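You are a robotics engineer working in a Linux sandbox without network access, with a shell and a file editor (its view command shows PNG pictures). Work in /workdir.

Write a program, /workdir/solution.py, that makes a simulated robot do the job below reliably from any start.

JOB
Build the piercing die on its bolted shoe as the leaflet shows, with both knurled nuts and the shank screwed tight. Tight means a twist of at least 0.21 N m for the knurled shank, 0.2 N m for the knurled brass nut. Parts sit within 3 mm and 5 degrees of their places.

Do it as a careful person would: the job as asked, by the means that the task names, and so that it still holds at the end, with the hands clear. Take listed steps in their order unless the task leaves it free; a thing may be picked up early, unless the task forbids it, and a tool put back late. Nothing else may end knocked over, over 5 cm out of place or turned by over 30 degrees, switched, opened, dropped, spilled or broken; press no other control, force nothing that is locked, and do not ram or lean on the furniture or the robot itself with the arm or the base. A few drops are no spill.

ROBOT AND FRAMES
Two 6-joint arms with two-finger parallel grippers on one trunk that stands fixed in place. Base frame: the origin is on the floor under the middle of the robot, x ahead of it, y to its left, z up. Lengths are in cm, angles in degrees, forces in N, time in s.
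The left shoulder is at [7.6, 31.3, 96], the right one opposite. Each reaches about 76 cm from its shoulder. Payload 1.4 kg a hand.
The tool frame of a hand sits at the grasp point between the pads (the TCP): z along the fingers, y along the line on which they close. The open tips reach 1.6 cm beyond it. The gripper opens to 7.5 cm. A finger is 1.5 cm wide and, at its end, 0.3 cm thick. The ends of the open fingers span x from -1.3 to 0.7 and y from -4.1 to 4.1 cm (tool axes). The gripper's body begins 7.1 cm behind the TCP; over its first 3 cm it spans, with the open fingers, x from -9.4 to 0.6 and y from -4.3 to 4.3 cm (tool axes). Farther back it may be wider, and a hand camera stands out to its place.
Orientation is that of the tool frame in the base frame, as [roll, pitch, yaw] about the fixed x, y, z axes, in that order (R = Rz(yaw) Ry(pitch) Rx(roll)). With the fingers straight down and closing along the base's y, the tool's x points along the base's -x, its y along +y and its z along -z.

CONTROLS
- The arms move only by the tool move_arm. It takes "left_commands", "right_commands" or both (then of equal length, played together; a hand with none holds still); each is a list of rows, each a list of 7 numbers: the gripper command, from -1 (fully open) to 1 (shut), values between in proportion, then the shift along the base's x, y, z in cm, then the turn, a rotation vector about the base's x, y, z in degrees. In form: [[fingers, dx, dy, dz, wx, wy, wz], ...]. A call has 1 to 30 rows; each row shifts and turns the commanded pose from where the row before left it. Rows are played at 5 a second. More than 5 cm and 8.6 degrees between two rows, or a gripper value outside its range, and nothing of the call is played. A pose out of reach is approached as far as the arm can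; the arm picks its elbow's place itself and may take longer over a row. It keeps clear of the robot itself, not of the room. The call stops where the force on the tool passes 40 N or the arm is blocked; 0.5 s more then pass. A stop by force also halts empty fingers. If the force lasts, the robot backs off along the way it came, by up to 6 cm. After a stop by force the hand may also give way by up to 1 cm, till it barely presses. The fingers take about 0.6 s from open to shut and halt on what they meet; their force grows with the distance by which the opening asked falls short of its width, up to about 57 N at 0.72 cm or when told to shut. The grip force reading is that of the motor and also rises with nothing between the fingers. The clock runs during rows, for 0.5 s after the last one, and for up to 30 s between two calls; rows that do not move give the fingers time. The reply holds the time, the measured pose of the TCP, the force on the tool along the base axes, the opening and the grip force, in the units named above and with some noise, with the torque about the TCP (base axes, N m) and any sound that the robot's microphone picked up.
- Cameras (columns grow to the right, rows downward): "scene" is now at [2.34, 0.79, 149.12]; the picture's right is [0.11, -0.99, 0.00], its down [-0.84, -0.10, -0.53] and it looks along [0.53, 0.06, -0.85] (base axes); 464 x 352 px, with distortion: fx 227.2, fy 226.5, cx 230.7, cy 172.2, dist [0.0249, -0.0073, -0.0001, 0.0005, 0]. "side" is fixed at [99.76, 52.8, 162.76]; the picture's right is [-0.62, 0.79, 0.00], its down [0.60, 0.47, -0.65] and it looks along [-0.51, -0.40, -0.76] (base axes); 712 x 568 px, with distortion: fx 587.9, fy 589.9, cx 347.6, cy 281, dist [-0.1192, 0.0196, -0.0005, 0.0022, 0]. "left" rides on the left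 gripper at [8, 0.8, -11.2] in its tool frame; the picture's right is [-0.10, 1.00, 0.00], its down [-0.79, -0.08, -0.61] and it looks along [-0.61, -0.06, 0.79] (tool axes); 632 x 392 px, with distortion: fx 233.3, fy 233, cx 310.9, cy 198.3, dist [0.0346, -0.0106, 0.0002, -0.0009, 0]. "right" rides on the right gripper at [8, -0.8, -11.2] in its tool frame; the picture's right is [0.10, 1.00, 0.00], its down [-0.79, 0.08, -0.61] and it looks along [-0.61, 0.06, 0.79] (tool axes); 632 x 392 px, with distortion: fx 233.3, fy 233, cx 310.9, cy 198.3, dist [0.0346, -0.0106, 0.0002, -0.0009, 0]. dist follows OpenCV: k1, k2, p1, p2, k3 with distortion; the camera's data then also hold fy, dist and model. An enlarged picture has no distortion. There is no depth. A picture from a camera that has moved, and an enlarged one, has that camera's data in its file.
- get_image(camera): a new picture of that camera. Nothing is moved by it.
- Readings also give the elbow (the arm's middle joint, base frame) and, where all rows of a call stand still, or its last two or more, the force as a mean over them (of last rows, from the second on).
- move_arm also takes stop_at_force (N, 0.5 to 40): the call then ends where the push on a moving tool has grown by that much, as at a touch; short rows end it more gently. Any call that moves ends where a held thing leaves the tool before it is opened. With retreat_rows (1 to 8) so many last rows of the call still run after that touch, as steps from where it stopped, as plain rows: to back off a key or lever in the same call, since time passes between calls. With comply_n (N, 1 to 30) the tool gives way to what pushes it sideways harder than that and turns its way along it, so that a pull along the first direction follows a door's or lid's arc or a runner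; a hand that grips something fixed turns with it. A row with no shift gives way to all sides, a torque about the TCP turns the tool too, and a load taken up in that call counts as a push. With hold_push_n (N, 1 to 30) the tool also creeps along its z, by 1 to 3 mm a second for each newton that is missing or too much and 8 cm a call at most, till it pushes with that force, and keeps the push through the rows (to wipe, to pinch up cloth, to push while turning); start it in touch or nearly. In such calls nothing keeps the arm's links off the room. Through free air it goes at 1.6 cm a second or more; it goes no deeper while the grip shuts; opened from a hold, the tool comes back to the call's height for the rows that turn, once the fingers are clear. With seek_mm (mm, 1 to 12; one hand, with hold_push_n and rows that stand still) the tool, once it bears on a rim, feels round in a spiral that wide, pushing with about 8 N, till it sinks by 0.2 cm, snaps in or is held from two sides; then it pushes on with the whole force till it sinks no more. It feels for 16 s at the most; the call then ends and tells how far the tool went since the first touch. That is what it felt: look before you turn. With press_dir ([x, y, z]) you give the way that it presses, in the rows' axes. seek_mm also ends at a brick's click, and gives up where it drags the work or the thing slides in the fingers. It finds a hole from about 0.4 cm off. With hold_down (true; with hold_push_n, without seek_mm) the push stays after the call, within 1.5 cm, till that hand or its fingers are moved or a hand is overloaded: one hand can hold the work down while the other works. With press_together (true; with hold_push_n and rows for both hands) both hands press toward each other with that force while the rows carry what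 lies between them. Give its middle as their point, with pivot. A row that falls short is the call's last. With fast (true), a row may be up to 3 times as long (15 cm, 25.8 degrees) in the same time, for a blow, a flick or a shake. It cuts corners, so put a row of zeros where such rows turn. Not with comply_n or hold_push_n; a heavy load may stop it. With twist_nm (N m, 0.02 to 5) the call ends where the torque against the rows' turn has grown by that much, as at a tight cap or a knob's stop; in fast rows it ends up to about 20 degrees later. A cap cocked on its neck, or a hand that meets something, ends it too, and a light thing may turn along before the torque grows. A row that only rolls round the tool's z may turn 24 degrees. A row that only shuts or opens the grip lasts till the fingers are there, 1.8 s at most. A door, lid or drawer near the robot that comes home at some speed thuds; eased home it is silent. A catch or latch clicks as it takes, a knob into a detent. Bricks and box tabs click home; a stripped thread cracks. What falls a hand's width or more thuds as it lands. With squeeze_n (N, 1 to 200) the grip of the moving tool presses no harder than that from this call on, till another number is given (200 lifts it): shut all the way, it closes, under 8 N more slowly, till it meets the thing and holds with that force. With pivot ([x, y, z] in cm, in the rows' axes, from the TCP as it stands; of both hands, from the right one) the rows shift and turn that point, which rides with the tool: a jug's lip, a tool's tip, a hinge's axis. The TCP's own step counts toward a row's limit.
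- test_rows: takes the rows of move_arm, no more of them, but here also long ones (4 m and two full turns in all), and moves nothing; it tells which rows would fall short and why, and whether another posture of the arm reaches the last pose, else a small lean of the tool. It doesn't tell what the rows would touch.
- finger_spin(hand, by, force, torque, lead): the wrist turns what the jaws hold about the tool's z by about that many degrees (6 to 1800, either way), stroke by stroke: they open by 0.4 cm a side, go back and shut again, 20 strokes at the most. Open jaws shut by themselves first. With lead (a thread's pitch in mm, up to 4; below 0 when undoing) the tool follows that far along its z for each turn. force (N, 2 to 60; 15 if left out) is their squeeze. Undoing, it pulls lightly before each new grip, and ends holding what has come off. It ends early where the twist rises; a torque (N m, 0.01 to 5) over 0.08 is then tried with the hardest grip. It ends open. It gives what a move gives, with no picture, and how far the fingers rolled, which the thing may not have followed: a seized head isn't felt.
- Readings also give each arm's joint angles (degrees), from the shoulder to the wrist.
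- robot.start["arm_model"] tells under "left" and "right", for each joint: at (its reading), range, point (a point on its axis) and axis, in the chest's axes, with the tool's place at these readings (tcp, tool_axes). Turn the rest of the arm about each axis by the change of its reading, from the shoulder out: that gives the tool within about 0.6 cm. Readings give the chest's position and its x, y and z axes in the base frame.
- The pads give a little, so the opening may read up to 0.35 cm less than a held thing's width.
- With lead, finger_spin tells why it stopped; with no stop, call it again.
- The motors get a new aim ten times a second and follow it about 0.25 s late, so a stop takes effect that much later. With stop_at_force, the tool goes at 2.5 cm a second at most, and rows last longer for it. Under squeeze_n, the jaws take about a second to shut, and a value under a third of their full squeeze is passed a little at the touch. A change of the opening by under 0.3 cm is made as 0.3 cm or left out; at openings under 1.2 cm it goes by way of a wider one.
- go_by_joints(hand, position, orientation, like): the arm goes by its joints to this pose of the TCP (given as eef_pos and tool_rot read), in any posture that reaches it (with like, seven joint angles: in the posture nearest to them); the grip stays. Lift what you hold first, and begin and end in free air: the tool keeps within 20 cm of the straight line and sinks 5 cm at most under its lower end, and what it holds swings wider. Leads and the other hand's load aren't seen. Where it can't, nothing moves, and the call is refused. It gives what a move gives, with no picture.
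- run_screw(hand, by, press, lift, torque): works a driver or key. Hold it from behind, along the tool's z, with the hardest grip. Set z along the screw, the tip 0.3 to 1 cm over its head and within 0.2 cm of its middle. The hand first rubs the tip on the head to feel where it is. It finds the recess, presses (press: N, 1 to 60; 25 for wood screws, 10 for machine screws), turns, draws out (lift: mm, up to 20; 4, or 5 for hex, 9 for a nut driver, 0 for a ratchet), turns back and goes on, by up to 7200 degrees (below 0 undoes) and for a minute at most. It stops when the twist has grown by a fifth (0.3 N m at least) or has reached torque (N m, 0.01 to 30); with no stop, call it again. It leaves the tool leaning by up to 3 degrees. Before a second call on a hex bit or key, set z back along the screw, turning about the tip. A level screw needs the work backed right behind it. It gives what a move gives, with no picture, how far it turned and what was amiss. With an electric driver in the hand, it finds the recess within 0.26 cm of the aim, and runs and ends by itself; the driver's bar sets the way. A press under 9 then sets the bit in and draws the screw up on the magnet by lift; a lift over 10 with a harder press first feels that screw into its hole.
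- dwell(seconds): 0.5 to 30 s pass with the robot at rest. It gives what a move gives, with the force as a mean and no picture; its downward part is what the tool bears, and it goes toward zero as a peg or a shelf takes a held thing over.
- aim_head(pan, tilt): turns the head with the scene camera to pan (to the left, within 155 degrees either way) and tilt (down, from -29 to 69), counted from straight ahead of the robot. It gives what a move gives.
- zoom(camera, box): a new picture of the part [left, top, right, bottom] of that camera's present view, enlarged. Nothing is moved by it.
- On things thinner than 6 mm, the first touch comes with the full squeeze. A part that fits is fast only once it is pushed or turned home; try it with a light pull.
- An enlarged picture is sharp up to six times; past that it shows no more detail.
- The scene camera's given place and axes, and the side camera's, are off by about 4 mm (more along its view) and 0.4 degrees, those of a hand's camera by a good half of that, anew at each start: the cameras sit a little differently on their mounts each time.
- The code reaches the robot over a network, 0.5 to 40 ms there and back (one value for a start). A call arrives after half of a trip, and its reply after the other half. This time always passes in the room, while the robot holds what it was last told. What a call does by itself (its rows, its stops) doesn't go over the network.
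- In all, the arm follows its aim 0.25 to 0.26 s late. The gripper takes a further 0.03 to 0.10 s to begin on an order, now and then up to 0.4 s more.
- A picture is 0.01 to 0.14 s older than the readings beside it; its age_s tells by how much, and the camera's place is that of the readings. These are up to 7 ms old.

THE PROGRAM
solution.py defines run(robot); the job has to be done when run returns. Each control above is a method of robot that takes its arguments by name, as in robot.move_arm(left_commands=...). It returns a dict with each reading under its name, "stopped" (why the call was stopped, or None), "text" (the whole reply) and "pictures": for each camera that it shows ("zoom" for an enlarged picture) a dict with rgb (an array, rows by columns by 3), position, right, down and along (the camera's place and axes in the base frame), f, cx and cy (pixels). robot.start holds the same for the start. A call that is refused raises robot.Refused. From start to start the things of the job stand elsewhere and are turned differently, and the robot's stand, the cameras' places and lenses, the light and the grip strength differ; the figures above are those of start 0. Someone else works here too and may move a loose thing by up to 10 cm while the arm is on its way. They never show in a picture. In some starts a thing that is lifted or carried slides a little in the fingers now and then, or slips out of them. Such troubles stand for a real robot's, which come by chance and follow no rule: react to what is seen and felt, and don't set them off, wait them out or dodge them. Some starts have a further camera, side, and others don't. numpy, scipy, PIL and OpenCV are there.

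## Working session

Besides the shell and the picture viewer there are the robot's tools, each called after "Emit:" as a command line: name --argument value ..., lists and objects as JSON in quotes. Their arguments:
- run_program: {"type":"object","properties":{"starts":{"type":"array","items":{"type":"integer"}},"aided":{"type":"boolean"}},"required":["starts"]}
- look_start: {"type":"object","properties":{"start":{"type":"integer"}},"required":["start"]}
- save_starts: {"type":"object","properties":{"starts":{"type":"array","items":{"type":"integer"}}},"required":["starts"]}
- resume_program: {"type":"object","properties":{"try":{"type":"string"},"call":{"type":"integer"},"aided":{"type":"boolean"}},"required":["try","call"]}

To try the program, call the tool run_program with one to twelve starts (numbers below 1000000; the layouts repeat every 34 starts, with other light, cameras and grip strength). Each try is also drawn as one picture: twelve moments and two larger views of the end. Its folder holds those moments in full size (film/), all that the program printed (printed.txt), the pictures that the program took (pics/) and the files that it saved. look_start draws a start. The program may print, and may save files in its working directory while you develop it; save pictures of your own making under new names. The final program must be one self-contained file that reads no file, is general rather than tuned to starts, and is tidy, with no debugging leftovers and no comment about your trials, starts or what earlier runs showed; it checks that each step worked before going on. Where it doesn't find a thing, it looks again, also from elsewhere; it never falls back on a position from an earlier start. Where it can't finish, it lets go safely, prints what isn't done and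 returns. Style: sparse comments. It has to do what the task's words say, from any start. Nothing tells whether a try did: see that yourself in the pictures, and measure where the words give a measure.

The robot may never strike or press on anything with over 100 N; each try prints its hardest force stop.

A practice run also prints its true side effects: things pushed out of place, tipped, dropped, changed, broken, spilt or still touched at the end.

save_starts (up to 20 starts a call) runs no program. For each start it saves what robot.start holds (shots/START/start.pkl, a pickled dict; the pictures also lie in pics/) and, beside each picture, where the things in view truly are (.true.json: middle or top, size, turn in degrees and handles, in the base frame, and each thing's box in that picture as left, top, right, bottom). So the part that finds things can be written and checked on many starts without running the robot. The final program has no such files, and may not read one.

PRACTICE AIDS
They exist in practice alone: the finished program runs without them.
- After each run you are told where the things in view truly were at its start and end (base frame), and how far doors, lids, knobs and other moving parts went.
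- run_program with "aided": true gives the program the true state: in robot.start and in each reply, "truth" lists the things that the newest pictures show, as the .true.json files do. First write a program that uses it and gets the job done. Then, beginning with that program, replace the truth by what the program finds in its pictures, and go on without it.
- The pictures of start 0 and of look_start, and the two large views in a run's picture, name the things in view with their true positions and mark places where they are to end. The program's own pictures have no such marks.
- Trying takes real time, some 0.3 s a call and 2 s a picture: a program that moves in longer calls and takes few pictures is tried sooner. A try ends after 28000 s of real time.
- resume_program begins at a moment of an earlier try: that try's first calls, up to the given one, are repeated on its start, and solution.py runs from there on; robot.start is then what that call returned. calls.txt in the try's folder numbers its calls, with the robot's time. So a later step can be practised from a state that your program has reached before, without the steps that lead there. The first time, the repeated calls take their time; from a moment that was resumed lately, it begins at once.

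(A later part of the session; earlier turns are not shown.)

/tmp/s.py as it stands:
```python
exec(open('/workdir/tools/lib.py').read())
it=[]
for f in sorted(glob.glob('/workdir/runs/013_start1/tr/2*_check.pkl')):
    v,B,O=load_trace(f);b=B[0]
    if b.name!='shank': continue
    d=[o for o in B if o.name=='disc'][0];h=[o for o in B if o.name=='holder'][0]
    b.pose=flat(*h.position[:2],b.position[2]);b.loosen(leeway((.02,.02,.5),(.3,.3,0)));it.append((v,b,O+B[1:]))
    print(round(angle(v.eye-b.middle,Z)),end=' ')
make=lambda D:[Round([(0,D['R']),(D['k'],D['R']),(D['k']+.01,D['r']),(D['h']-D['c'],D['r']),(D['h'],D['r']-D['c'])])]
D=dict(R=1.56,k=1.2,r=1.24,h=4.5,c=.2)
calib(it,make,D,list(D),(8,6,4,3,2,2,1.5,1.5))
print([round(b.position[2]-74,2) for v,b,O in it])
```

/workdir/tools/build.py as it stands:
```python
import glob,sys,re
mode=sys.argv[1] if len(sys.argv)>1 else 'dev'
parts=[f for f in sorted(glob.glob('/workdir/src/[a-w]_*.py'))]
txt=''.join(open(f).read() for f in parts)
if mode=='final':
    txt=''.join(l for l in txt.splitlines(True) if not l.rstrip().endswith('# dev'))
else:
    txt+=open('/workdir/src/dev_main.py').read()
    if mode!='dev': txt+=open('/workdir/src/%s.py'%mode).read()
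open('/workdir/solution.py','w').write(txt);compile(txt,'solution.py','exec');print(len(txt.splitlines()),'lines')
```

```bash
cd /workdir && grep -n "^# ------\|^class \|^def run" solution.py | tail -30; awk 'NR>=1560 && NR<=1930' solution.py
```

```text
14:# ---------------------------------------------------------------- frames
93:# ---------------------------------------------------------------- solids
107:class Round:
138:class Slab:
176:class Finger:
197:class Lines:
211:class Shape:
252:class Body:
309:# ---------------------------------------------------------------- the kit
395:# ---------------------------------------------------------------- fitting models to pictures
397:class View:
643:# ---------------------------------------------------------------- finding things
683:class Overview(View):
952:# ---------------------------------------------------------------- the arms
973:class Trouble(Exception):
1024:class Arm:
1283:# ---------------------------------------------------------------- planning
1319:class Room:
1406:class Station:
1624:# ---------------------------------------------------------------- the job
1636:class Bench:
1953:class Job(Bench):
2306:def run(robot):
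    for step in arm.joints_for(np.array([shifted(T, way * share) for share in np.linspace(.1, 1, 10)])):
        if slack(step) < min(slack(q), 0) - .5:
            break
        q = step
    return q - np.eye(6)[1] * np.degrees(max(level - arm.pose_at(q)[2, 3], 0) / norm(out))


def route(room, arm, goal, opening):
    """Corners in joint space of the lowest way to a goal on which the hand and its load stay well clear."""
    cloud, sink = hand_cloud(round(opening, 1))
    if arm.held:
        load = apply(arm.in_hand, arm.held.shape.skin[:200])
        cloud, sink = np.vstack([cloud, load]), np.r_[sink, np.zeros(len(load))]
    options = []
    lowest = min(arm.pose[2, 3], arm.pose_at(goal)[2, 3])
    for inward in (0, 10):
        for level in np.arange(lowest, 109, 2.):
            corners = [arm.q, lifted(arm, arm.q, level, inward), lifted(arm, goal, level, inward), goal]
            across = np.linspace(*corners[1:3], int(abs(corners[2] - corners[1]).max() / 2.5) + 2)
            ends = np.vstack([np.linspace(*corners[:2], 5), np.linspace(*corners[2:], 5)])
            lack = max(2 - (room.gap(placed(arm.pose_at(across), cloud)) - sink).min(), 0)
            lack += max(-(room.gap(placed(arm.pose_at(ends), cloud), 2) - sink).min(), 0)
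            options.append((round(lack, 1), len(options), corners))
            if lack == 0:
                return corners
    return min(options)[2]


def seat_station(room, arms, seat, pose, grasps):
    poses = equivalents(seat.shape, shifted(pose, seat.drop * Z))
    rise = seat.entry - seat.z - seat.drop + 2
    station = Station(room, arms, grasps, poses, seat.shape.grip.width + .7, rise, 24, 64, sight=pose[:3, 3] + Z * (seat.entry - seat.z + .5))
    # The foot of a long part is hidden from a camera right above it.
    slant = np.degrees(np.arccos(unit(placed(grasps, EYE[None])[:, 0])[:, 2]))
    station.cost += (np.maximum(20 - slant, 0) / 5) ** 2 * (seat.shape in (PILLAR, PUNCH))
    return station


def viewpoints(room, arm, point, distances, slant=38):
    """Joints from which a hand's camera looks at a point, so many degrees off the fingers' way: one for each of three sides."""
    found, sight = [], turn(-Y * slant) @ Z
    for spin in np.array([-55, 0, 55]) * arm.side:
        poses = np.array([flat(*point, heading(point - base_of(arm.side)) + spin) @ hinge(1, -tilt) @ DOWN @ frame(-EYE - far * sight)
                          for far in distances for tilt in (-10, 0, 10, 20, 30)])
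        joints = arm.joints_for(poses)
        fine = (slack(joints) > 5) & (poses[:, 2, 3] > TABLE + 11) & (room.clearance(shifted(poses, -3 * Z), WIDEST) > 6)
        found += list(joints[fine][:1])
    return found


def stroke_poses(room, arm, place, opening):
    """The best clockwise run of tool poses around an upright part, with its merit."""
    options = []
    for tilt in range(15, 46, 5):
        yaws = heading(place - base_of(arm.side)) + np.arange(120, -121, -STROKE_STEP)
        poses = frame(place) @ hinge(2, yaws) @ upright_grasp(KNURL_TIP, tilt)
        joints = arm.joints_for(poses)
        fine = (slack(joints) > 1) & (room.clearance(poses, opening) > 0)
        for bend in (55, 45, 35):
            run = max(np.split(np.arange(len(fine)), np.flatnonzero(~fine | (joints[:, 2] < bend))), key=len)[1:]
            options.append((len(run) - tilt / 4 + .8 * bend - 99 * (len(run) < 12), poses[run]))
    return max(options, key=lambda option: option[0])


# ---------------------------------------------------------------- the job

def strictness(along, about, R=np.eye(3)):
    """Weights for a miss of pose, from what may be left along (cm) and about (degrees) the axes R."""
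    return np.kron(np.eye(2), R.T) / np.r_[along, about][:, None]


def level_axes(pose):
    """Level axes whose y is the line on which the fingers close."""
    return turn(Z * (heading(pose[:3, 1]) - 90))


class Bench:
    """What is known to be on the table, and the ways of finding out."""

    def __init__(self, robot):
        self.robot = robot
        self.arms = [Arm(robot, 'left'), Arm(robot, 'right')]
        self.shoe = self.corners = None
        # A pending part is on its seat, but not yet known to be home. Ghosts are finds that a closer look refuted.
        self.fixtures, self.loose, self.built, self.pending, self.ghosts = [], [], {}, None, []
        self.favour, self.mishap, self.finished = np.zeros(3), None, False

    @property
    def assembly(self):
        return [self.shoe, *self.built.values()]

    def things(self, without=None):
        return [b for b in [*self.assembly, self.pending, *self.fixtures, *self.loose] if b and b is not without]

    def room(self, without=None):
        return Room(self.things(without), self.favour)

    def near(self, body, distance=14):
        return [b for b in self.things(body) if norm(b.middle - body.middle) < b.shape.radius + distance]

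    def screened(self, arm, body):
        P, eye = body.points(100), apply(arm.pose, arm.lens.eye)
        return np.any([other.hides(P, eye, 0) for other in self.near(body)] + [np.zeros(len(P))], 0).mean() > .75

    def missing(self):
        wanted = [seat.shape for seat in SEATS if seat not in self.built]
        for body in filter(None, [*self.loose, self.pending]):
            wanted.remove(body.shape)
        return wanted

    def seat_pose(self, seat, like=None):
        pose = self.shoe.pose @ frame((seat.x, 0, seat.z))
        return pose if like is None else min(equivalents(seat.shape, pose), key=lambda T: abs(T - like).sum())

    def guided(self, seat, z, like):
        """The pose of a part that its guide holds at a level over the shoe's foot, turned like the given pose."""
        afloat = seat.shape in AFLOAT and HOLDER_SEAT in self.built
        guides = [b for b in self.assembly if b.shape is (HOLDER if afloat else seat.guide)]
        if not seat.shape.round and len(guides) == 2:
            a, b = (apply(g.pose, (0, 0, z + TABLE - g.position[2])) for g in guides)
            place, yaw = (a + b) / 2, heading(a - b)
        else:
            place = apply(self.shoe.pose, (seat.x, 0, z))
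            guide = min(guides, key=lambda g: norm(g.position - place))
            if guide is not self.shoe:
                own = next(s for s, body in self.built.items() if body is guide)
                place = apply(guide.pose @ inv(self.seat_pose(own, guide.pose)), place)
            yaw = heading(guide.pose[:3, 0])
        turned = heading(like[:3, 0])
        return flat(*place[:2], TABLE + z, turned if seat.shape.round else turned + wrap(yaw - turned, 180))

    # ------------------------------------------------------------ getting about

    def travel(self, arm, goal, opening=None):
        for other in self.arms:
            if other is not arm and not self.park(other):
                raise Trouble('the other arm is in the way')
        room, widest = self.room(), max(arm.opening, opening or 0)
        for _ in range(2):
            corners = route(room, arm, goal, widest)
            if opening is not None:
                if room.clearance(arm.pose[None], widest)[0] < 5:
                    arm.follow(arm.sweep(corners[:2]))
                    corners = [arm.q, *corners[2:]]
                arm.set_opening(opening)
            if arm.follow(arm.sweep(corners)) or abs(arm.q - goal).max() < 3:
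                return
            if arm.reply['stopped']:
                break
        raise Trouble('the arm was stopped on its way')

    def hover(self, arm, pose, height, opening=None):
        self.travel(arm, lifted(arm, arm.joints_for(pose), pose[2, 3] + height), opening)

    def park(self, arm):
        for _ in range(3):
            if not arm.parked:
                arm.follow(arm.sweep(route(self.room(), arm, arm.home, arm.opening)))
        return arm.parked

    # ------------------------------------------------------------ looking over the table

    def prepare(self):
        for arm in self.arms:
            self.park(arm)
            arm.find_fingers()
        for pan, tilt in ((0, 57), (10, 52), (-10, 61)):
            overview = take_overview(self.robot, pan, tilt)
            self.corners, leaflet = overview.corners, overview.leaflet()
            known = [leaflet] if leaflet else []
            known += find_parts(overview, known, [SHOE, RACK] + [seat.shape for seat in SEATS])
            self.fixtures = [b for b in known if b.shape in (LEAFLET, RACK)]
            self.loose = [b for b in known if b.shape.grip]
            self.shoe = next((Body(SHOE, b.pose) for b in known if b.shape is SHOE), None)
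            if self.shoe and not self.missing():
                break
        if not self.shoe:
            raise Trouble('the shoe was not found')
        self.loose += find_parts(overview, self.things(), self.missing(), True)
        # Views of the shoe tell how each arm's readings err.
        for arm in self.arms:
            for joints in viewpoints(self.room(), arm, self.shoe.middle, (24, 28, 32)):
                with suppress(Trouble):
                    self.travel(arm, joints, WIDEST)
                    self.look_at_assembly(arm, 4)

    def survey(self):
        """Looks over the table again, for what has moved or fallen."""
        for arm in self.arms:
            self.park(arm)
        overview = take_overview(self.robot)
        self.loose = [body for body in self.loose if overview.confirms(body, self.near(body))]
        self.loose += find_parts(overview, self.things(), self.missing(), True, self.ghosts)

    def stands(self, point, distances, slant):
        """The nearer arm with each of the joints from which it may look at a point, the clearest view first."""
        arm, room = min(self.arms, key=lambda arm: norm(point - base_of(arm.side))), self.room()
        found = viewpoints(room, arm, point, distances, slant)
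        return [(arm, joints) for joints in sorted(found, key=lambda q: room.hidden(arm.pose_at(q), point) + abs(q[5]) / 999)]

    def look_around(self, shape, first):
        """Seeks a part with the hands' cameras, outward from a place."""
        grid = [np.array([x, y, TABLE]) for x in (32, 47, 62) for y in self.shoe.position[1] + np.arange(-48, 49, 24)]
        for place in [first * (1, 1, 0) + TABLE * Z] + sorted(grid, key=lambda p: norm(p - first)):
            for arm, joints in self.stands(place, (34, 40), 14)[:1]:
                self.travel(arm, joints, WIDEST)
                view = arm.picture(place + np.outer([0, shape.high[2]], Z), 10)
                hand = arm.hand(view)
                if lock_on(view, [Body(b.shape, b.pose) for b in self.things() if b.shape is not LEAFLET], [hand], hand) < .4:
                    hand.move_to(arm.pose)
                overview = Overview([view])
                overview.keep_to(self.corners)
                self.loose += find_parts(overview, self.things(), [s for s in self.missing() if s is shape], True, self.ghosts)
            if shape not in self.missing():
                return

    def distrust(self, body, gone):
        """Notes that a part was sought in vain. If it is plainly gone, or after a second time, it has to be found anew."""
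        self.ghosts.append(Body(body.shape, body.pose))
        if gone or haunting(self.ghosts, body) > 1:
            self.loose.remove(body)

    # ------------------------------------------------------------ looking closely

    def fit_loose(self, arm, view, body, pose, stray, sway=0.0, lean=None):
        """Fits a loose part from a pose, and the hand with it. Returns how well, the part's pose and the hand."""
        trial, lying = Body(body.shape, pose), is_lying(pose)
        perched, racked = trial.points(300)[:, 2].min() > TABLE + .25, body.shape in (PILLAR, PUNCH) and not lying
        lean = lean or (3 if perched and lying or is_askew(trial) else 1.5 if racked else .7 if perched else .2)
        spin = 0 if body.shape.round and not lying else 1 + 10 * stray
        trial.loosen(leeway((stray, stray, .04 + .12 * stray * lean * (lean > 2)), (lean, lean, spin)))
        view.pose = arm.pose @ arm.mount
        hand = arm.hand(view)
        hand.give = hand.give + leeway(sway, sway)
        others = [hand, *self.near(body)]
        score = lock_on(view, [trial], others, hand)
        refine([view], [trial], others, (2, 1.5), hand)
        return score, trial.pose, hand

    def look_at(self, arm, body, stray):
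        """Finds a loose part in a new picture. Returns how it has to be moved, or None if it lies otherwise than was planned."""
        start = body.pose
        for sway in (0, 1):
            view = arm.picture(body.points(200), .8 + 3 * max(stray, sway))
            fits = [self.fit_loose(arm, view, body, start, stray, sway)]
            if fits[0][0] > .6:
                break
        else:
            view.pose = arm.pose @ arm.mount
            levels = {TABLE, round(body.points(300)[:, 2].min(), 1)}
            rests = [shifted(rest, (*(body.middle - apply(rest, body.shape.middle))[:2], z))
                     for rests in rests_of(body.shape, True) for rest in rests for z in levels]
            others = [self.fit_loose(arm, view, body, pose, .2) for pose in likeliest(view, body.shape, rests, 6)]
            others.append(self.fit_loose(arm, view, body, start, 1, lean=6))
            fits += [fit for fit in others if has_room(Body(body.shape, fit[1]), self.near(body), self.corners)]
        score, pose, hand = max(fits, key=lambda fit: fit[0] + .08 * (fit is fits[0]))
        if score < .45:
            self.distrust(body, True)
            raise Trouble(f'the {body.name} is not where it was')
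        arm.learn(hand)
        body.pose = pose
        change = difference(start, pose, body.shape.middle)
        return pose @ inv(start) if norm(change[:3]) < 1.5 and norm(change[3:]) < 15 else None

    def look_in_hand(self, arm, view, others):
        held = arm.held
        pivot, R = apply(inv(held.pose), arm.pose[:3, 3] + arm.pose[:3, 2]), level_axes(arm.pose)
        fits, start = [], held.pose
        for slip in (1, 3, 7):
            held.pose = start
            spin = 0 if held.shape.round and not is_lying(start) else slip * (1.5 if held.shape is HOLDER else .7)
            held.loosen(leeway((.12 * slip, .06, .12 * slip), (.7, 1.2 * slip, spin), R), pivot)
            fits.append((lock_on(view, [held], others) - .01 * slip, held.pose))
            if fits[-1][0] > .7:
                break
        score, held.pose = max(fits, key=lambda fit: fit[0])
        held.expected = held.expected if len(fits) == 1 else held.pose
        if score < .42:
            held.pose = start
            raise Trouble(f'the {held.name} was not seen in the hand')

    def loosen_assembly(self, poses):
        for body, pose in zip(self.assembly, poses):
            body.pose = pose
        for seat, body in self.built.items():
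            shape, afloat = body.shape, body.shape in AFLOAT and HOLDER_SEAT in self.built
            stray, lean, spin = {PILLAR: (.05, .2 if afloat else 1.2, 0), SPRING: (.1, 1.2, 0), HOLDER: (.18, .2, 1.5)}.get(
                shape, (.05, .2, 0 if shape.round else .4))
            body.loosen(leeway((stray, stray, .02), (lean, lean, spin)), 1.2 * Z)
            body.expected = self.guided(seat, seat.z, body.pose) if shape.round and shape is not SPRING else self.seat_pose(seat, body.pose)
            body.pose = body.expected if afloat else body.pose
            body.riders = [b for b in self.assembly if shape is HOLDER and b.shape in AFLOAT]

    def locate_hand(self, arm, views, others):
        """Fits the hand against the assembly; if need be with more leeway, and from scattered starts."""
        hand, before, tried = arm.hand(*views), [body.pose for body in self.assembly], []
        narrow, scatter = hand.give, np.random.default_rng(0).normal(size=(14, 6)) * np.repeat([1, 2], 3)
        for widening, start in [(0, np.zeros(6)), (1, np.zeros(6)), *((9, start) for start in scatter)]:
            self.loosen_assembly(before)
            hand.give = narrow + widening * leeway(.4, .8)
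            hand.move_to(nudged(arm.pose, start, arm.pose[:3, 3]))
            score = lock_on(views[-1], self.assembly, [hand, *others], hand) - .008 * widening
            if score > .6:
                return hand
            tried.append((score, hand.give, hand.pose, [body.pose for body in self.assembly]))
        score, hand.give, pose, poses = max(tried, key=lambda fit: fit[0])
        self.loosen_assembly(poses if score > .42 else before)
        hand.move_to(pose if score > .42 else arm.pose)
        if score <= .42:
            raise Trouble('the assembly was not recognised')
        return hand

    def look_at_seat(self, arm, seat):
        """Fits the held part and the hand against the assembly."""
        held = arm.held
        P = held.points(300)
        mouth = apply(self.shoe.pose, (seat.x, 0, seat.entry))
        views = [arm.picture(np.vstack([P, mouth]), .6)] if held.shape.round else []
        around = self.shoe.points(400)
        views.append(arm.picture(np.vstack([P, around[norm((around - mouth)[:, :2]) < (7 if held.shape.round else 12)]]), .8))
        self.look_in_hand(arm, views[0], [arm.hand(), *self.assembly])
        hand = self.locate_hand(arm, views, [held])
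        refine(views, [held, *self.assembly], [hand], (4, 3, 2, 1.5), hand)
        arm.in_hand = inv(hand.pose) @ held.pose
        arm.learn(hand)

    def look_at_assembly(self, arm, margin=.8):
        view = arm.picture(np.vstack([body.points(200) for body in self.assembly if body.shape in (SHOE, HOLDER)]), margin)
        others = [self.pending] if self.pending else []
        hand = self.locate_hand(arm, [view], others)
        refine([view], self.assembly, [hand, *others], (3, 2, 1.5), hand)
        arm.learn(hand)

    def inspect(self):
        """Looks at the whole assembly, from the robot's side and as steeply as an arm can."""
        middle, room = self.shoe.middle + 5 * Z, self.room()

        def drawback(stand):
            arm, pose = stand[0], stand[0].pose_at(stand[1])
            return angle(middle - apply(pose, EYE), -Z) + 30 * abs(pose[:3, 0] @ self.shoe.pose[:3, 0]) + 12 * arm.parked

        stands = [(arm, joints) for arm in self.arms for far in (23, 26, 29) for joints in viewpoints(room, arm, middle, [far])]
        if not stands:
            raise Trouble('the assembly cannot be looked at')
        arm, joints = min(stands, key=drawback)
        self.travel(arm, joints, 0)
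        self.look_at_assembly(arm)

    def measure(self, arm, seat, heights, enough):
        """How far above its seat the pending part is, sought about some heights; None if it is not seen there."""
        body, start, fits = self.pending, self.pending.pose, []
        home, around = self.guided(seat, seat.z, start), self.shoe.points(400)
        P = apply(home, body.shape.skin[:200])
        view = arm.picture(np.vstack([P, P + max(heights) * Z, around[norm((around - body.position)[:, :2]) < 5]]), .8)
        body.pose = shifted(home, heights[0] * Z)
        hand = self.locate_hand(arm, [view], [body])
        home = self.guided(seat, seat.z, start)
        for height in heights:
            body.pose = shifted(home, height * Z)
            body.loosen(leeway((.06, .06, .4), (1, 1, 0 if body.shape.round else .5)))
            score = lock_on(view, [body], [hand, *self.assembly])
            miss = difference(home, body.pose, body.shape.middle)
            fits.append((score * (miss[2] > -.3 and norm(miss[:2]) < .3), body.pose, body.expected))
            if fits[-1][0] > .8:
                break
        score, body.pose, body.expected = max(fits, key=lambda fit: fit[0])
        refine([view], [body, *self.assembly], [hand], (3, 2, 1.5), hand)
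        arm.learn(hand)
        if score < enough:
            body.pose = start
            return None
```

```bash
cd /workdir && awk 'NR>=1931' solution.py
```

```text
        rim = P if not body.shape.round else apply(home, np.zeros((1, 3)))
        return (apply(body.pose @ inv(home), rim) - rim)[:, 2].max()

    def check(self, seat):
        """How far above its seat the pending part is. Looks from other sides if need be."""
        place = self.seat_pose(seat)[:3, 3]
        heights = [0, *np.arange(min(self.pending.position[2] - place[2], seat.entry - seat.z), .3, -1.5), seat.entry - seat.z - .3]
        here = [(arm, None) for arm in self.arms if norm(arm.pose[:2, 3] - place[:2]) < 8]
        for arm, joints in here + self.stands(self.pending.middle, (20, 24, 28), 30):
            if joints is not None:
                self.travel(arm, joints, WIDEST)
            with suppress(Trouble):
                height = self.measure(arm, seat, heights, .55)
                if height is not None:
                    return height
        self.pending = None
        raise Trouble(f'the {seat.shape.name} is not at its seat')


PATIENCE = 3000


class Job(Bench):
    """The handling of the parts."""

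    # ------------------------------------------------------------ taking and setting down

    def widest_opening(self, body, pose):
        """The opening that leaves the fingers the most room, both to a part and to the things around it."""
        room, width = self.room(body), body.shape.grip.width
        return max(np.minimum(width + np.array([3, 2, 1.2, .8]), WIDEST),
                   key=lambda w: min((w - width) / 2, np.r_[-1, MARGINS][room.clearance(pose[None], w)[0]]) + .01 * w * (w < width + 1.3))

    def take(self, body, carry):
        """Grips and lifts a part, unless it turns out to lie otherwise than was planned."""
        arm, shape, goal = carry.arm, body.shape, carry.start @ carry.grasp
        opening = max(self.widest_opening(body, goal), shape.grip.width + 1.2)
        cloud, sink = hand_cloud(WIDEST)
        close = min(body.points()[:, 2].max() - apply(goal, TIP * Z)[2] + .9, 2.4)
        above = max(-(self.room().gap(apply(goal, cloud)) - sink).min() + 2.5, close + 1.5)
        self.hover(arm, goal, above, WIDEST)
        arm.set_opening(opening)
        for height in [above] + [4.5] * int(above > 7.5) + [close] * 3:
            if height < above:
                arm.glide(shifted(goal, height * Z), 2.5)
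                if self.screened(arm, body):
                    continue
            way = goal - arm.pose
            change = self.look_at(arm, body, .6 if height == above else .1)
            if change is None:
                return False
            goal = change @ goal
            if height == close and norm((goal - arm.pose - way)[:3, 3]) < .35:
                break
        R, spare, spin = level_axes(goal), (opening - shape.grip.width) / 2, 3 if shape.round else 1.5
        arm.trim(shifted(goal, close * Z), strictness((.3, .25 * spare, .6), (1.5, 2, spin), R), TIP * Z, 2)
        arm.glide(goal, .8, touching=True)
        arm.trim(goal, strictness((.2, .15, .12), (1.5, 2, spin), R), TIP * Z, 3)
        if norm(difference(goal, arm.pose, TIP * Z)[:3]) > .7:
            self.withdraw(arm, body)
            self.distrust(body, False)
            raise Trouble(f'the fingers did not get around the {body.name}')
        arm.work_fingers(0)
        if not -.45 < arm.opening - shape.grip.width < .25:
            self.withdraw(arm, body, opening)
            self.distrust(body, False)
            raise Trouble(f'the fingers missed the {body.name}')
        found = inv(arm.pose) @ goal @ inv(carry.grasp)
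        pads = apply(inv(found), Z) * (shape in (BLOCK, STRIPPER), 0, 1)
        across = found[:3, 1] if shape in (BLOCK, STRIPPER) else np.cross(found[:3, 2], np.cross(Y, found[:3, 2]))
        squared = nudged(found, np.r_[0, 0, 0, turn_of(swing(across * np.sign(across[1]), Y))], apply(found, pads))
        arm.held, arm.in_hand = body, shifted(squared, -Y * apply(squared, pads)[1])
        self.loose.remove(body)
        arm.bear(shape.weight)
        if not arm.glide(shifted(arm.pose, 3.2 * Z), 1.2, touching=shape in (PILLAR, PUNCH)):
            raise Trouble(f'the {body.name} could not be lifted')
        return True

    def let_go(self, arm):
        body = arm.held
        arm.bear(0.0)
        arm.held = None
        self.withdraw(arm, body, self.widest_opening(body, arm.pose))

    def withdraw(self, arm, body, opening=None):
        level = arm.pose[2, 3] + max(body.points()[:, 2].max() - apply(arm.pose, TIP * Z)[2] + 1.2, 2)
        for _ in range(2):
            if arm.pose[2, 3] < level - .7:
                arm.follow(arm.sweep([arm.q, lifted(arm, arm.q, arm.pose[2, 3] + 1.2), lifted(arm, arm.q, level)]), opening=opening)

    def set_down(self, arm, end):
        body = arm.held
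        self.hover(arm, end @ inv(arm.in_hand), 3)
        with suppress(Trouble):
            self.look_in_hand(arm, arm.picture(body.points(200), 1.2), [arm.hand()])
        arm.in_hand = inv(arm.pose) @ body.pose
        goal = end @ inv(arm.in_hand)
        arm.glide(shifted(goal, .6 * Z))
        for depth in (.3, .8):
            arm.glide(shifted(goal, -depth * Z), .4, touching=True)
            if arm.pose[2, 3] - goal[2, 3] > .2 - depth:
                break
        place = body.middle
        self.let_go(arm)
        body.pose = end if is_lying(end) or not body.shape.round else flat(*end[:2, 3], TABLE)
        body.pose = shifted(body.pose, (place - apply(end, body.shape.middle)) * (1, 1, 0))
        self.loose.append(body)

    def put_away(self, arm):
        """Sets a held part down on an open place."""
        relays = relay_stations(self.room(), self.corners, [arm], arm.held, inv(arm.in_hand)[None], arm.held.shape.round)
        cost, _, _, end = min((relay.choice() for relay in relays), key=lambda choice: choice[0], default=[np.inf] * 4)
        if np.isinf(cost):
            raise Trouble(f'there is no place to set the {arm.held.name} down')
        self.set_down(arm, end)

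    def shove(self, body):
        """Pushes a part that cannot be taken to a better place."""
        for arm, joints in self.stands(body.middle, (22, 28, 34), 20)[:1]:
            self.travel(arm, joints, WIDEST)
            if self.look_at(arm, body, .6) is None:
                return
        plan = plan_shove(self.room(body), self.room(), self.corners, self.arms, body)
        if not plan:
            self.distrust(body, True)
            raise Trouble(f'the {body.name} is out of reach')
        arm, first, last = plan
        self.hover(arm, first, 3, 0)
        for depth in (.6, 1.2):
            arm.glide(shifted(first, -depth * Z), .7, touching=True)
            if arm.pose[2, 3] - first[2, 3] > .25 - depth:
                break
        level = Z * np.clip(arm.pose[2, 3] - .2 - first[2, 3], -1, .2)
        arm.glide(shifted(last, level), .5, touching=True)
        arm.glide(shifted(arm.pose, unit(first[:3, 3] - last[:3, 3]) * .5 + 2.5 * Z))
        self.loose.remove(body)
        self.survey()

    # ------------------------------------------------------------ putting parts in

    def mouth(self, seat, like):
        return self.guided(seat, seat.entry, like)

    def aim(self, arm, mouth, height, exact):
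        """The pose from which a dip brings the held part into a mouth, and the weights for a miss of it."""
        shape, q = arm.held.shape, arm.joints_for(mouth @ inv(arm.in_hand))
        step, way = arm.shoulder_way(q, arm.in_hand[:3, 3])
        weights = strictness((exact, exact, .35), (1.2, 1.2, 8) if shape.round else (1.2, 1.2, np.degrees(exact / shape.radius) * 1.2))
        return arm.pose_at(q + height * step), weights @ (np.eye(6) - np.outer(way * (1, 1, 0, 1, 1, 1), np.eye(6)[2]))

    def enter(self, arm, seat, like):
        """Dips the held part at the mouth of its seat till it sinks in, aiming anew and then also nearer and farther."""
        exact, travel = .03 if seat.shape in (PIN, PUNCH) else .06, seat.entry - seat.z - seat.drop
        self.travel(arm, arm.joints_for(shifted(self.mouth(seat, like), (2.5 if seat.shape is HOLDER else 1.8) * Z) @ inv(arm.in_hand)))
        self.look_at_seat(arm, seat)
        arm.glide(self.aim(arm, self.mouth(seat, like), .9, exact)[0], 1)
        for attempt, beyond in enumerate((0, 0, .07, -.07, 0, .15, -.15, 0)):
            for _ in range(3 if attempt or exact < .05 or seat.shape is SHANK else 1):
                self.look_at_seat(arm, seat)
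                mouth, foot = shifted(self.mouth(seat, like), beyond * level_axes(arm.pose)[:, 0]), arm.in_hand[:3, 3]
                goal, weights = self.aim(arm, mouth, .75, exact)
                if norm(weights @ difference(arm.pose, goal, foot)) < 1.3:
                    break
                arm.trim(goal, weights, foot, 5)
            for depth in (.7, 1.3) if travel > .6 else (.8,):
                arm.dip(arm.held.position[2] - mouth[2, 3] + depth, foot)
                if travel > .6 and arm.held.position[2] - mouth[2, 3] < -.5:
                    return
            self.look_at_seat(arm, seat)
            miss = difference(self.mouth(seat, like), arm.held.pose)
            if miss[2] < -min(.45, travel - .18) and norm(miss[:2]) < .25:
                return
            arm.dip(miss[2] - .75, foot)
        raise Trouble(f'the {seat.shape.name} did not go in')

    def insert(self, arm, seat, like):
        """Brings the held part down to its seat, rocking it where it sticks, and lets it go."""
        body = arm.held
        self.enter(arm, seat, like)
        mouth = self.mouth(seat, like)
        home = shifted(mouth, (seat.z + seat.drop - seat.entry) * Z)
        for press, *rock in ((.1, 0, 0), (.8, 0, 0), (.5, 1.5, 0), (.5, 0, 1.5), (.5, -1.5, 0), (.5, 0, -1.5)):
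            if body.position[2] - home[2, 3] > .3:
                pose = nudged(shifted(home, -press * Z), np.r_[0, 0, 0, rock, 0], mouth[:3, 3])
                arm.follow(arm.line(pose @ inv(arm.in_hand), .8, arm.in_hand[:3, 3]), touching=True)
                if body.position[2] > max(mouth[2, 3] - .6, home[2, 3] + .6):
                    raise Trouble(f'the {body.name} stuck at the mouth of its seat')
        self.pending = body
        self.let_go(arm)

    def press(self, seat):
        """Presses the pending part down with the finger tips, where it stands highest."""
        body, grip = self.pending, seat.shape.grip
        high_end = 0 if body.shape.round else np.clip(body.pose[2, 0] * 200, -1, 1) * min(.7 * body.shape.high[0], 5)
        home = shifted(self.guided(seat, seat.z, body.pose), body.pose[:3, 0] * high_end)
        grasps = np.array([upright_grasp(grip.face, tilt) for tilt in range(-10, 31, 5)])
        poses = frame(home[:3, 3]) @ hinge(2, heading(home[:3, 0]) + np.arange(0, 360, 15 if body.shape.round else 90))
        rise = body.position[2] - home[2, 3] + 1.5
        cost, k, g, pose = Station(self.room(body), self.arms, grasps, shifted(poses, .15 * Z), grip.straddle, rise).choice()
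        if np.isfinite(cost):
            arm, goal = self.arms[k], shifted(pose, -.15 * Z) @ grasps[g]
            self.hover(arm, goal, max(rise, seat.entry - seat.z - grip.face + 1.5), grip.straddle)
            self.measure(arm, seat, [rise - 1.5], .5)
            arm.trim(shifted(goal, (arm.pose[2, 3] - goal[2, 3]) * Z), strictness((.12, .12, .5), (2, 2, 5)), TIP * Z)
            arm.glide(shifted(goal, -1.2 * Z), .6, touching=True)
            self.withdraw(arm, body)
            arm.work_fingers(max(grip.width + 1, 4))

    def screw(self, seat, height):
        """Turns the pending part down by its knurl with a light grip, and then with the hardest till the fingers slip."""
        body, knurl, place = self.pending, 2 * seat.shape.high[0], self.seat_pose(seat)[:3, 3]
        opening, room = knurl + 1.6, self.room(body)
        (_, run), arm = max(((stroke_poses(room, arm, place, opening), arm) for arm in self.arms), key=lambda o: o[0][0] - 6 * o[1].parked)
        if len(run) < 12:
            raise Trouble(f'the {body.name} cannot be turned')

        def poses():
            lifts = max(height + .1 - KNURL_TIP, 0) - .002 * np.arange(len(run))
            return np.array([shifted(T, (body.position - place) * (1, 1, 0) + lift * Z) for T, lift in zip(run, lifts)])

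        turns, heights, torques, firm, around = len(run) * STROKE_STEP / 360, [], [], False, False
        while len(heights) * turns < 16:
            if not around:
                self.hover(arm, poses()[0], body.shape.high[2] + .8, opening)
                self.measure(arm, seat, [height], .45)
                arm.glide(poses()[0])
            arm.trim(poses()[0], strictness((.3, .25, .2), (3, 3, 10), level_axes(run[0])), TIP * Z, 2)
            seen = self.measure(arm, seat, [height], .45)
            height = height if seen is None else seen
            heights.append(height)
            earlier = heights[:-int(2.5 / turns + 1)]
            stalled = bool(earlier) and height > earlier[-1] - .1
            if stalled and len(torques) > 16:
                self.withdraw(arm, body)
                if np.median(torques[-12:]) > .24:
                    return
                raise Trouble(f'the {body.name} does not run down its thread')
            firm, path = firm or stalled or height < .14, arm.joints_for(poses())
            step = 10 if firm else len(path)
            for k in range(0, len(path) - 4, step):
                torque = arm.twist(path[k:k + step + 1], None if k else 0 if firm else knurl - .25, not firm)
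                around = torque is not None and arm.opening > knurl - .4
                if not around:
                    self.withdraw(arm, body, arm.opening + .6)
                    break
                torques += [torque] * int(firm)
                if sum(torque > .38 for torque in torques) > 1 or sum(torque > .32 for torque in torques) > 2:
                    return self.withdraw(arm, body, opening)
            if around:
                arm.follow([*path[norm(path - arm.q).argmin():2:-6], path[0]], opening=opening, fast=not arm.adrift)
        self.withdraw(arm, body)
        raise Trouble(f'the {body.name} did not get tight')

    def overhang(self, face):
        """How far a face of the holder stands out from where it belongs."""
        holder = self.built[HOLDER_SEAT]
        return (apply(inv(self.seat_pose(HOLDER_SEAT, holder.pose)) @ holder.pose, face.mark) - face.mark) @ face.out

    def nudge(self, face):
        holder = self.built[HOLDER_SEAT]
        out, marks = holder.pose[:3, :3] @ face.out, np.vstack([holder.points(40), self.shoe.points(40)])
        plan = plan_nudge(self.room(), self.arms, apply(holder.pose, face.points), out, holder.position[2] + 1.4, marks)
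        if not plan:
            return
        arm, start = plan
        self.hover(arm, start, 3, 0)
        self.look_at_assembly(arm)
        push = .5
        arm.glide(start, 1)
        while self.overhang(face) > .05 and push < 3 and not arm.halted:
            push += max(self.overhang(face), .2)
            arm.glide(shifted(start, -push * out), .5, touching=True)
            self.look_at_assembly(arm)
        arm.glide(start, 1)
        arm.glide(shifted(start, 3 * Z))

    def centre_holder(self, tolerance, tries):
        """Pushes the holder back over the shoe, from where the pillars' play has let it go. Tells how far off it remains."""
        for attempt in range(tries + 1):
            self.inspect()
            face = max(FACES, key=self.overhang)
            if attempt == tries or self.overhang(face) < tolerance:
                return self.overhang(face)
            self.nudge(face)

    # ------------------------------------------------------------ the steps

    def choose(self, seat):
        """The part to take next on the way to filling a seat, and its carry, or None if it cannot be taken."""
        options = []
        for body in [b for b in self.loose if b.shape is seat.shape]:
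            for other in self.loose:
                if other.middle[2] > body.middle[2] and other is not body and body.distance(other.points() - .3 * Z).min() < -.1:
                    return other, plan_carry(self.room(other), self.corners, self.arms, other)
            room = self.room(body)
            options.append((body, plan_carry(room, self.corners, self.arms, body, partial(seat_station, room, self.arms, seat, self.seat_pose(seat)))))
        # A part that has fallen onto the assembly goes first.
        return min(options, key=lambda o: (self.shoe.distance(o[0].middle * (1, 1, 0) + Z * (TABLE + .5)) > 0, o[1].cost if o[1] else np.inf))

    def bring(self, seat):
        for _ in range(10):
            body, carry = self.choose(seat)
            if not carry:
                self.shove(body)
                continue
            if self.take(body, carry):
                if carry.final:
                    return self.insert(carry.arm, seat, carry.end)
                self.set_down(carry.arm, carry.end)
        raise Trouble(f'the {seat.shape.name} could not be brought to its seat')

    def fit(self, seat):
        if seat.shape in self.missing() and not self.pending:
            self.look_around(seat.shape, self.mishap)
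        if not self.pending and seat.shape in self.missing():
            self.pending = Body(seat.shape, self.seat_pose(seat))
        if not self.pending:
            if seat.shape is PUNCH and max(map(self.overhang, FACES)) > .17:
                self.centre_holder(.17, 2)
            self.bring(seat)
        height = self.check(seat)
        if seat.shape in THREADED and height < seat.drop + .3:
            self.screw(seat, height)
            height = self.check(seat)
        for limit in () if seat.shape in THREADED else (.2, .25):
            # A punch lands on the stripper if the holder is off centre.
            if height > limit and seat.shape is PUNCH:
                self.centre_holder(.08, 2)
                height = self.check(seat)
            if height > limit:
                self.press(seat)
                height = self.check(seat)
        if height > .33:
            if seat.shape not in THREADED or height > seat.drop:
                self.loose.append(self.pending)
                self.pending = None
            raise Trouble(f'the {seat.shape.name} stands {10 * height:.0f} mm high')
        self.built[seat], self.pending, self.ghosts = self.pending, None, []

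    def finish(self):
        if self.centre_holder(.13, 5) > .2:
            raise Trouble('the holder stands off centre')
        self.finished = True

    def free_hands(self):
        for arm in self.arms:
            if arm.held:
                self.put_away(arm)
            elif arm.opening > .25 and arm.reply[arm.name + '_grasp_force'] > 5:
                arm.work_fingers(arm.opening + 1.4)
            self.park(arm)

    def persist(self, step):
        """Does a step; after a mishap it frees the hands, looks anew and comes from another side."""
        self.mishap = self.shoe.position
        for attempt in range(10):
            if max(arm.reply['t'] for arm in self.arms) > PATIENCE:
                raise Trouble('the job has taken too long')
            self.favour = turn(Z * 140 * attempt) @ X * (attempt > 1)
            try:
                if attempt:
                    self.free_hands()
                    self.survey()
                return step()
            except Exception as trouble:
                print(f'Trying again: {trouble}')
                self.mishap = next((arm.pose[:3, 3] for arm in self.arms if not arm.parked), self.mishap)
        raise Trouble('a step failed ten times')

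    def build(self):
        for seat in SEATS:
            self.persist(partial(self.fit, seat))
        self.persist(self.finish)


def run(robot):
    job = Job(robot)
    try:
        job.prepare()
        job.build()
    except Exception as trouble:
        print(f'Stopped: {trouble}')
    for _ in range(3):
        with suppress(Exception):
            job.free_hands()
    undone = [seat.shape.name for seat in SEATS if seat not in job.built] + ['centring of the holder'] * (not job.finished)
    print('Not done: ' + ', '.join(undone) if undone else 'The die is built, with both nuts and the shank tight.')
```

```bash
cd /workdir && python3 tools/build.py final && cp solution.py /tmp/final_028.py && md5sum solution.py && grep -c "dev\b" solution.py; grep -n "open(\|pickle\|truth" solution.py
```

```text
2317 lines
ea39c865a3b24c67723b519a3298281d  solution.py
0
```

Emit:
run_program --starts '[24,25,26,27]'

```text
start 24: the program ran to its end; ended at 1248 s after 897 calls; force stops 0; side effects: none; picture: runs/028_start24/film.png
truly, at the start (base frame, cm): black die block middle [57.0, 9.1, 74.8], turned -34.0 degrees; yellow stripper plate middle [30.9, 23.4, 74.4], turned 2.0 degrees; short locating pin middle [33.0, 30.7, 75.0], turned -173.0 degrees; red punch holder middle [33.6, -24.9, 76.2], turned -82.0 degrees; black backing disc middle [41.1, -47.2, 74.4], turned 153.0 degrees; guide pillar middle [52.2, 35.2, 80.0], turned -93.0 degrees; steel die button middle [25.7, 7.6, 74.8], turned -17.0 degrees; green spacer middle [46.4, 10.4, 74.5], turned -162.0 degrees; blue die spring middle [30.4, -45.0, 76.6], turned 138.0 degrees; brass guide bush middle [55.7, -41.3, 75.2], turned -59.0 degrees; piercing punch middle [51.7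, 25.7, 77.2], turned -93.0 degrees; guide pillar middle [52.0, 30.2, 80.0], turned -93.0 degrees; steel die button middle [29.0, 38.2, 74.8], turned 107.0 degrees; green spacer middle [64.0, 19.8, 74.5], turned -56.0 degrees; blue die spring middle [41.2, -27.2, 76.6], turned 10.0 degrees; brass guide bush middle [42.4, -35.2, 75.2], turned 147.0 degrees
truly, at the end (base frame, cm): black die block middle [45.0, -4.9, 77.2], turned -90.0 degrees; yellow stripper plate middle [45.0, -5.0, 79.4], turned 90.0 degrees; short locating pin middle [45.0, -5.0, 77.8], turned 29.0 degrees; red punch holder middle [45.0, -5.0, 84.6], turned 90.0 degrees; black backing disc middle [45.0, -4.9, 85.0], turned 53.0 degrees; guide pillar middle [45.0, 3.5, 79.8], turned -63.0 degrees; steel die button middle [45.0, -6.5, 77.2], turned 9.0 degrees; green spacer middle [45.0, -0.9, 78.5], turned -174.0 degrees; blue die spring middle [44.9, -13.5, 79.0], turned -103.0 degrees; brass guide bush middle [45.1, 3.4, 82.8], turned -12.0 degrees; piercing punch middle [45.1, -6.6, 81.9], turned 99.0 degrees; guide pillar middle [45.0, -13.5, 79.8], turned 167.0 degrees; steel die button middle [45.0, -3.3, 77.2], turned -25.0 degrees; green spacer middle [45.1, -9.0, 78.5], turned -162.0 degrees; blue die spring middle [45.1, 3.5, 79.0], turned 43.0 degrees; brass guide bush middle [45.0, -13.5, 82.8], turned -108.0 degrees
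Trying again: the button is not where it was
Trying again: the nut is not where it was
Trying again: the pillar slipped out of the fingers
Trying again: the holder slipped out of the fingers
The die is built, with both nuts and the shank tight.

start 25: the program ran to its end; ended at 1358 s after 967 calls; force stops 0; side effects: none; picture: runs/028_start25/film.png
truly, at the start (base frame, cm): black die block middle [42.2, 26.4, 74.8], turned 91.0 degrees; yellow stripper plate middle [46.5, 47.7, 74.4], turned 39.0 degrees; short locating pin middle [40.9, 23.8, 76.6], turned -17.0 degrees; red punch holder middle [28.4, -14.8, 76.2], turned 109.0 degrees; black backing disc middle [55.9, -45.2, 74.4], turned -109.0 degrees; guide pillar middle [58.9, 36.3, 80.0], turned -94.0 degrees; steel die button middle [36.3, 39.5, 74.8], turned -88.0 degrees; green spacer middle [36.4, 7.7, 74.5], turned -38.0 degrees; blue die spring middle [66.0, -49.2, 76.6], turned -88.0 degrees; brass guide bush middle [56.7, -29.1, 75.2], turned -36.0 degrees; piercing punch middle [58.2, 26.8, 77.2], turned -94.0 degrees; guide pillar middle [58.5, 31.3, 80.0], turned -94.0 degrees; steel die button middle [52.8, -5.1, 74.8], turned 46.0 degrees; green spacer middle [32.0, 20.1, 74.5], turned -150.0 degrees; blue die spring middle [35.5, -37.6, 76.6], turned -95.0 degrees; brass guide bush middle [26.1, -32.2, 75.2], turned -91.0 degrees
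truly, at the end (base frame, cm): black die block middle [44.9, -5.0, 77.2], turned -90.0 degrees; yellow stripper plate middle [45.0, -4.9, 79.4], turned -90.0 degrees; short locating pin middle [45.0, -5.0, 77.8], turned -26.0 degrees; red punch holder middle [45.0, -5.0, 84.6], turned -90.0 degrees; black backing disc middle [45.0, -4.9, 85.0], turned -71.0 degrees; guide pillar middle [45.1, 3.5, 79.8], turned -94.0 degrees; steel die button middle [44.9, -3.3, 77.2], turned -160.0 degrees; green spacer middle [45.0, -8.9, 78.5], turned -74.0 degrees; blue die spring middle [45.1, 3.5, 79.0], turned -77.0 degrees; brass guide bush middle [45.1, 3.6, 82.8], turned -46.0 degrees; piercing punch middle [45.0, -6.5, 81.9], turned 166.0 degrees; guide pillar middle [45.0, -13.5, 79.8], turned 162.0 degrees; steel die button middle [45.0, -6.6, 77.2], turned -141.0 degrees; green spacer middle [45.0, -1.0, 78.5], turned -78.0 degrees; blue die spring middle [44.9, -13.4, 79.0], turned 13.0 degrees; brass guide bush middle [45.0, -13.4, 82.8], turned -149.0 degrees
Trying again: the punch stands 4 mm high
The die is built, with both nuts and the shank tight.

start 26: the program ran to its end; ended at 1241 s after 825 calls; force stops 0; side effects: none; picture: runs/028_start26/film.png
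truly, at the start (base frame, cm): black die block middle [47.5, 28.0, 74.8], turned 41.0 degrees; yellow stripper plate middle [44.3, 59.4, 74.4], turned -98.0 degrees; short locating pin middle [38.4, 47.9, 75.0], turned -54.0 degrees; red punch holder middle [31.7, -19.6, 76.2], turned -109.0 degrees; black backing disc middle [61.4, -32.8, 74.4], turned -120.0 degrees; guide pillar middle [57.4, 41.7, 80.0], turned -75.0 degrees; steel die button middle [57.4, 53.8, 74.8], turned 54.0 degrees; green spacer middle [47.1, 38.0, 74.5], turned 68.0 degrees; blue die spring middle [42.1, -32.9, 76.6], turned 51.0 degrees; brass guide bush middle [51.9, -17.1, 75.2], turned -12.0 degrees; piercing punch middle [59.9, 32.5, 77.2], turned -75.0 degrees; guide pillar middle [58.7, 36.9, 80.0], turned -75.0 degrees; steel die button middle [36.1, 28.1, 74.8], turned 139.0 degrees; green spacer middle [41.2, 6.8, 74.5], turned 44.0 degrees; blue die spring middle [49.9, -43.6, 76.6], turned 19.0 degrees; brass guide bush middle [58.3, -21.8, 75.2], turned -157.0 degrees
truly, at the end (base frame, cm): black die block middle [49.9, 10.0, 77.2], turned -90.0 degrees; yellow stripper plate middle [50.0, 10.1, 79.4], turned 90.0 degrees; short locating pin middle [49.9, 10.0, 77.8], turned -39.0 degrees; red punch holder middle [49.9, 10.0, 84.6], turned -90.0 degrees; black backing disc middle [50.0, 10.1, 85.0], turned -43.0 degrees; guide pillar middle [49.9, 1.5, 79.8], turned -116.0 degrees; steel die button middle [49.9, 11.6, 77.2], turned -65.0 degrees; green spacer middle [50.0, 6.0, 78.5], turned 80.0 degrees; blue die spring middle [49.8, 1.5, 79.0], turned -70.0 degrees; brass guide bush middle [49.9, 1.5, 82.8], turned 45.0 degrees; piercing punch middle [50.0,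 8.4, 81.9], turned -178.0 degrees; guide pillar middle [50.0, 18.5, 79.8], turned -72.0 degrees; steel die button middle [49.9, 8.4, 77.2], turned -135.0 degrees; green spacer middle [50.0, 14.0, 78.5], turned -100.0 degrees; blue die spring middle [50.1, 18.6, 79.0], turned 90.0 degrees; brass guide bush middle [50.0, 18.5, 82.8], turned 9.0 degrees
Trying again: the nut is not where it was
Trying again: the holder slipped out of the fingers
The die is built, with both nuts and the shank tight.

start 27: the program ran to its end; ended at 748 s after 586 calls; force stops 0; side effects: none; picture: runs/028_start27/film.png
truly, at the start (base frame, cm): black die block middle [40.2, -4.3, 74.8], turned 14.0 degrees; yellow stripper plate middle [44.4, 8.3, 74.4], turned -124.0 degrees; short locating pin middle [47.1, 31.6, 75.0], turned 21.0 degrees; red punch holder middle [35.7, -26.9, 76.2], turned -86.0 degrees; black backing disc middle [44.3, -51.6, 74.4], turned 47.0 degrees; guide pillar middle [54.5, 38.6, 80.0], turned -66.0 degrees; steel die button middle [44.1, 37.3, 74.8], turned 26.0 degrees; green spacer middle [75.6, 45.6, 74.5], turned 95.0 degrees; blue die spring middle [65.4, -39.6, 76.6], turned 38.0 degrees; brass guide bush middle [58.3, -33.2, 75.2], turned 42.0 degrees; piercing punch middle [58.4, 29.9, 77.2], turned -66.0 degrees; guide pillar middle [56.6, 34.0, 80.0], turned -66.0 degrees; steel die button middle [40.8, 45.6, 74.8], turned -40.0 degrees; green spacer middle [37.0, 23.3, 74.5], turned 2.0 degrees; blue die spring middle [43.7, -12.2, 76.6], turned 51.0 degrees; brass guide bush middle [43.9, -33.6, 75.2], turned 34.0 degrees
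truly, at the end (base frame, cm): black die block middle [55.0, 0.0, 77.2], turned -90.0 degrees; yellow stripper plate middle [54.9, -0.1, 79.4], turned 90.0 degrees; short locating pin middle [55.0, 0.0, 77.8], turned 12.0 degrees; red punch holder middle [35.7, -26.9, 76.2], turned -86.0 degrees; black backing disc middle [44.3, -51.6, 74.4], turned 47.0 degrees; guide pillar middle [54.5, 38.6, 80.0], turned -66.0 degrees; steel die button middle [54.9, 1.6, 77.2], turned -46.0 degrees; green spacer middle [55.0, 4.0, 78.5], turned 87.0 degrees; blue die spring middle [65.4, -39.6, 76.6], turned 38.0 degrees; brass guide bush middle [58.3, -33.2, 75.2], turned 42.0 degrees; piercing punch middle [58.4, 29.9, 77.2], turned -66.0 degrees; guide pillar middle [56.6, 34.0, 80.0], turned -66.0 degrees; steel die button middle [55.0, -1.5, 77.2], turned -115.0 degrees; green spacer middle [55.0, -4.0, 78.5], turned 14.0 degrees; blue die spring middle [43.7, -12.2, 76.6], turned 51.0 degrees; brass guide bush middle [43.9, -33.6, 75.2], turned 34.0 degrees
Trying again: the nut is not where it was
Trying again: the nut is not where it was
Trying again: the nut is not where it was
Trying again: the nut is not where it was
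Trying again: the nut is not where it was
Trying again: the nut is not where it was
Trying again: the nut is not where it was
Trying again: the nut is not where it was
Trying again: the nut is not where it was
Trying again: the nut is not where it was
Stopped: a step failed ten times
Not done: nut, pillar, pillar, spring, spring, bush, bush, holder, punch, punch, disc, shank, centring of the holder
```

```bash
cd /workdir; ls runs/028_start27 runs/028_start27/film; ls runs/028_start27/pics | wc -l; ls runs/028_start27/pics | tail -30; tail -60 runs/028_start27/calls.txt | cut -c1-150
```

```text
runs/028_start27:
calls.txt
film
film.png
pics
printed.txt
solution.py

runs/028_start27/film:
00_0s.png
01_48s.png
02_73s.png
03_114s.png
04_169s.png
05_214s.png
06_302s.png
07_376s.png
08_506s.png
09_645s.png
10_685s.png
11_748s.png
654
607_zoom.json
607_zoom.png
608_zoom.json
608_zoom.png
609_zoom.json
609_zoom.png
610_zoom.json
610_zoom.png
611_zoom.json
611_zoom.png
612_zoom.json
612_zoom.png
613_zoom.json
613_zoom.png
615_zoom.json
615_zoom.png
616_zoom.json
616_zoom.png
618_zoom.json
618_zoom.png
619_zoom.json
619_zoom.png
621_zoom.json
621_zoom.png
622_zoom.json
622_zoom.png
624_zoom.json
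624_zoom.png
625_zoom.json
625_zoom.png
527 674.0 s zoom
528 682.6 s move_arm
529 683.7 s move_arm
530 684.8 s aim_head
531 684.8 s get_image
532 684.8 s zoom
533 684.8 s zoom
534 684.9 s zoom
535 684.9 s zoom
536 684.9 s zoom
537 685.0 s zoom
538 685.0 s zoom
539 685.0 s zoom
540 685.1 s zoom
541 685.1 s zoom
542 685.1 s zoom
543 685.2 s zoom
544 685.2 s zoom
545 685.2 s zoom
546 685.3 s zoom
547 685.3 s zoom
548 685.3 s zoom
549 694.3 s move_arm
550 696.9 s move_arm
551 696.9 s zoom
552 696.9 s zoom
553 703.9 s move_arm
554 705.0 s move_arm
555 706.0 s aim_head
556 706.1 s get_image
557 706.1 s zoom
558 706.1 s zoom
559 706.2 s zoom
560 706.2 s zoom
561 706.2 s zoom
562 706.2 s zoom
563 706.3 s zoom
564 706.3 s zoom
565 706.4 s zoom
566 706.4 s zoom
567 706.4 s zoom
568 706.5 s zoom
569 706.5 s zoom
570 706.5 s zoom
571 706.6 s zoom
572 706.6 s zoom
573 706.6 s zoom
574 717.6 s move_arm
575 717.6 s zoom
576 718.1 s zoom
577 723.1 s move_arm
578 723.1 s zoom
579 723.6 s zoom
580 731.2 s move_arm
581 731.2 s zoom
582 731.3 s zoom
583 740.4 s move_arm
584 740.4 s zoom
585 740.8 s zoom
586 748.0 s move_arm
```

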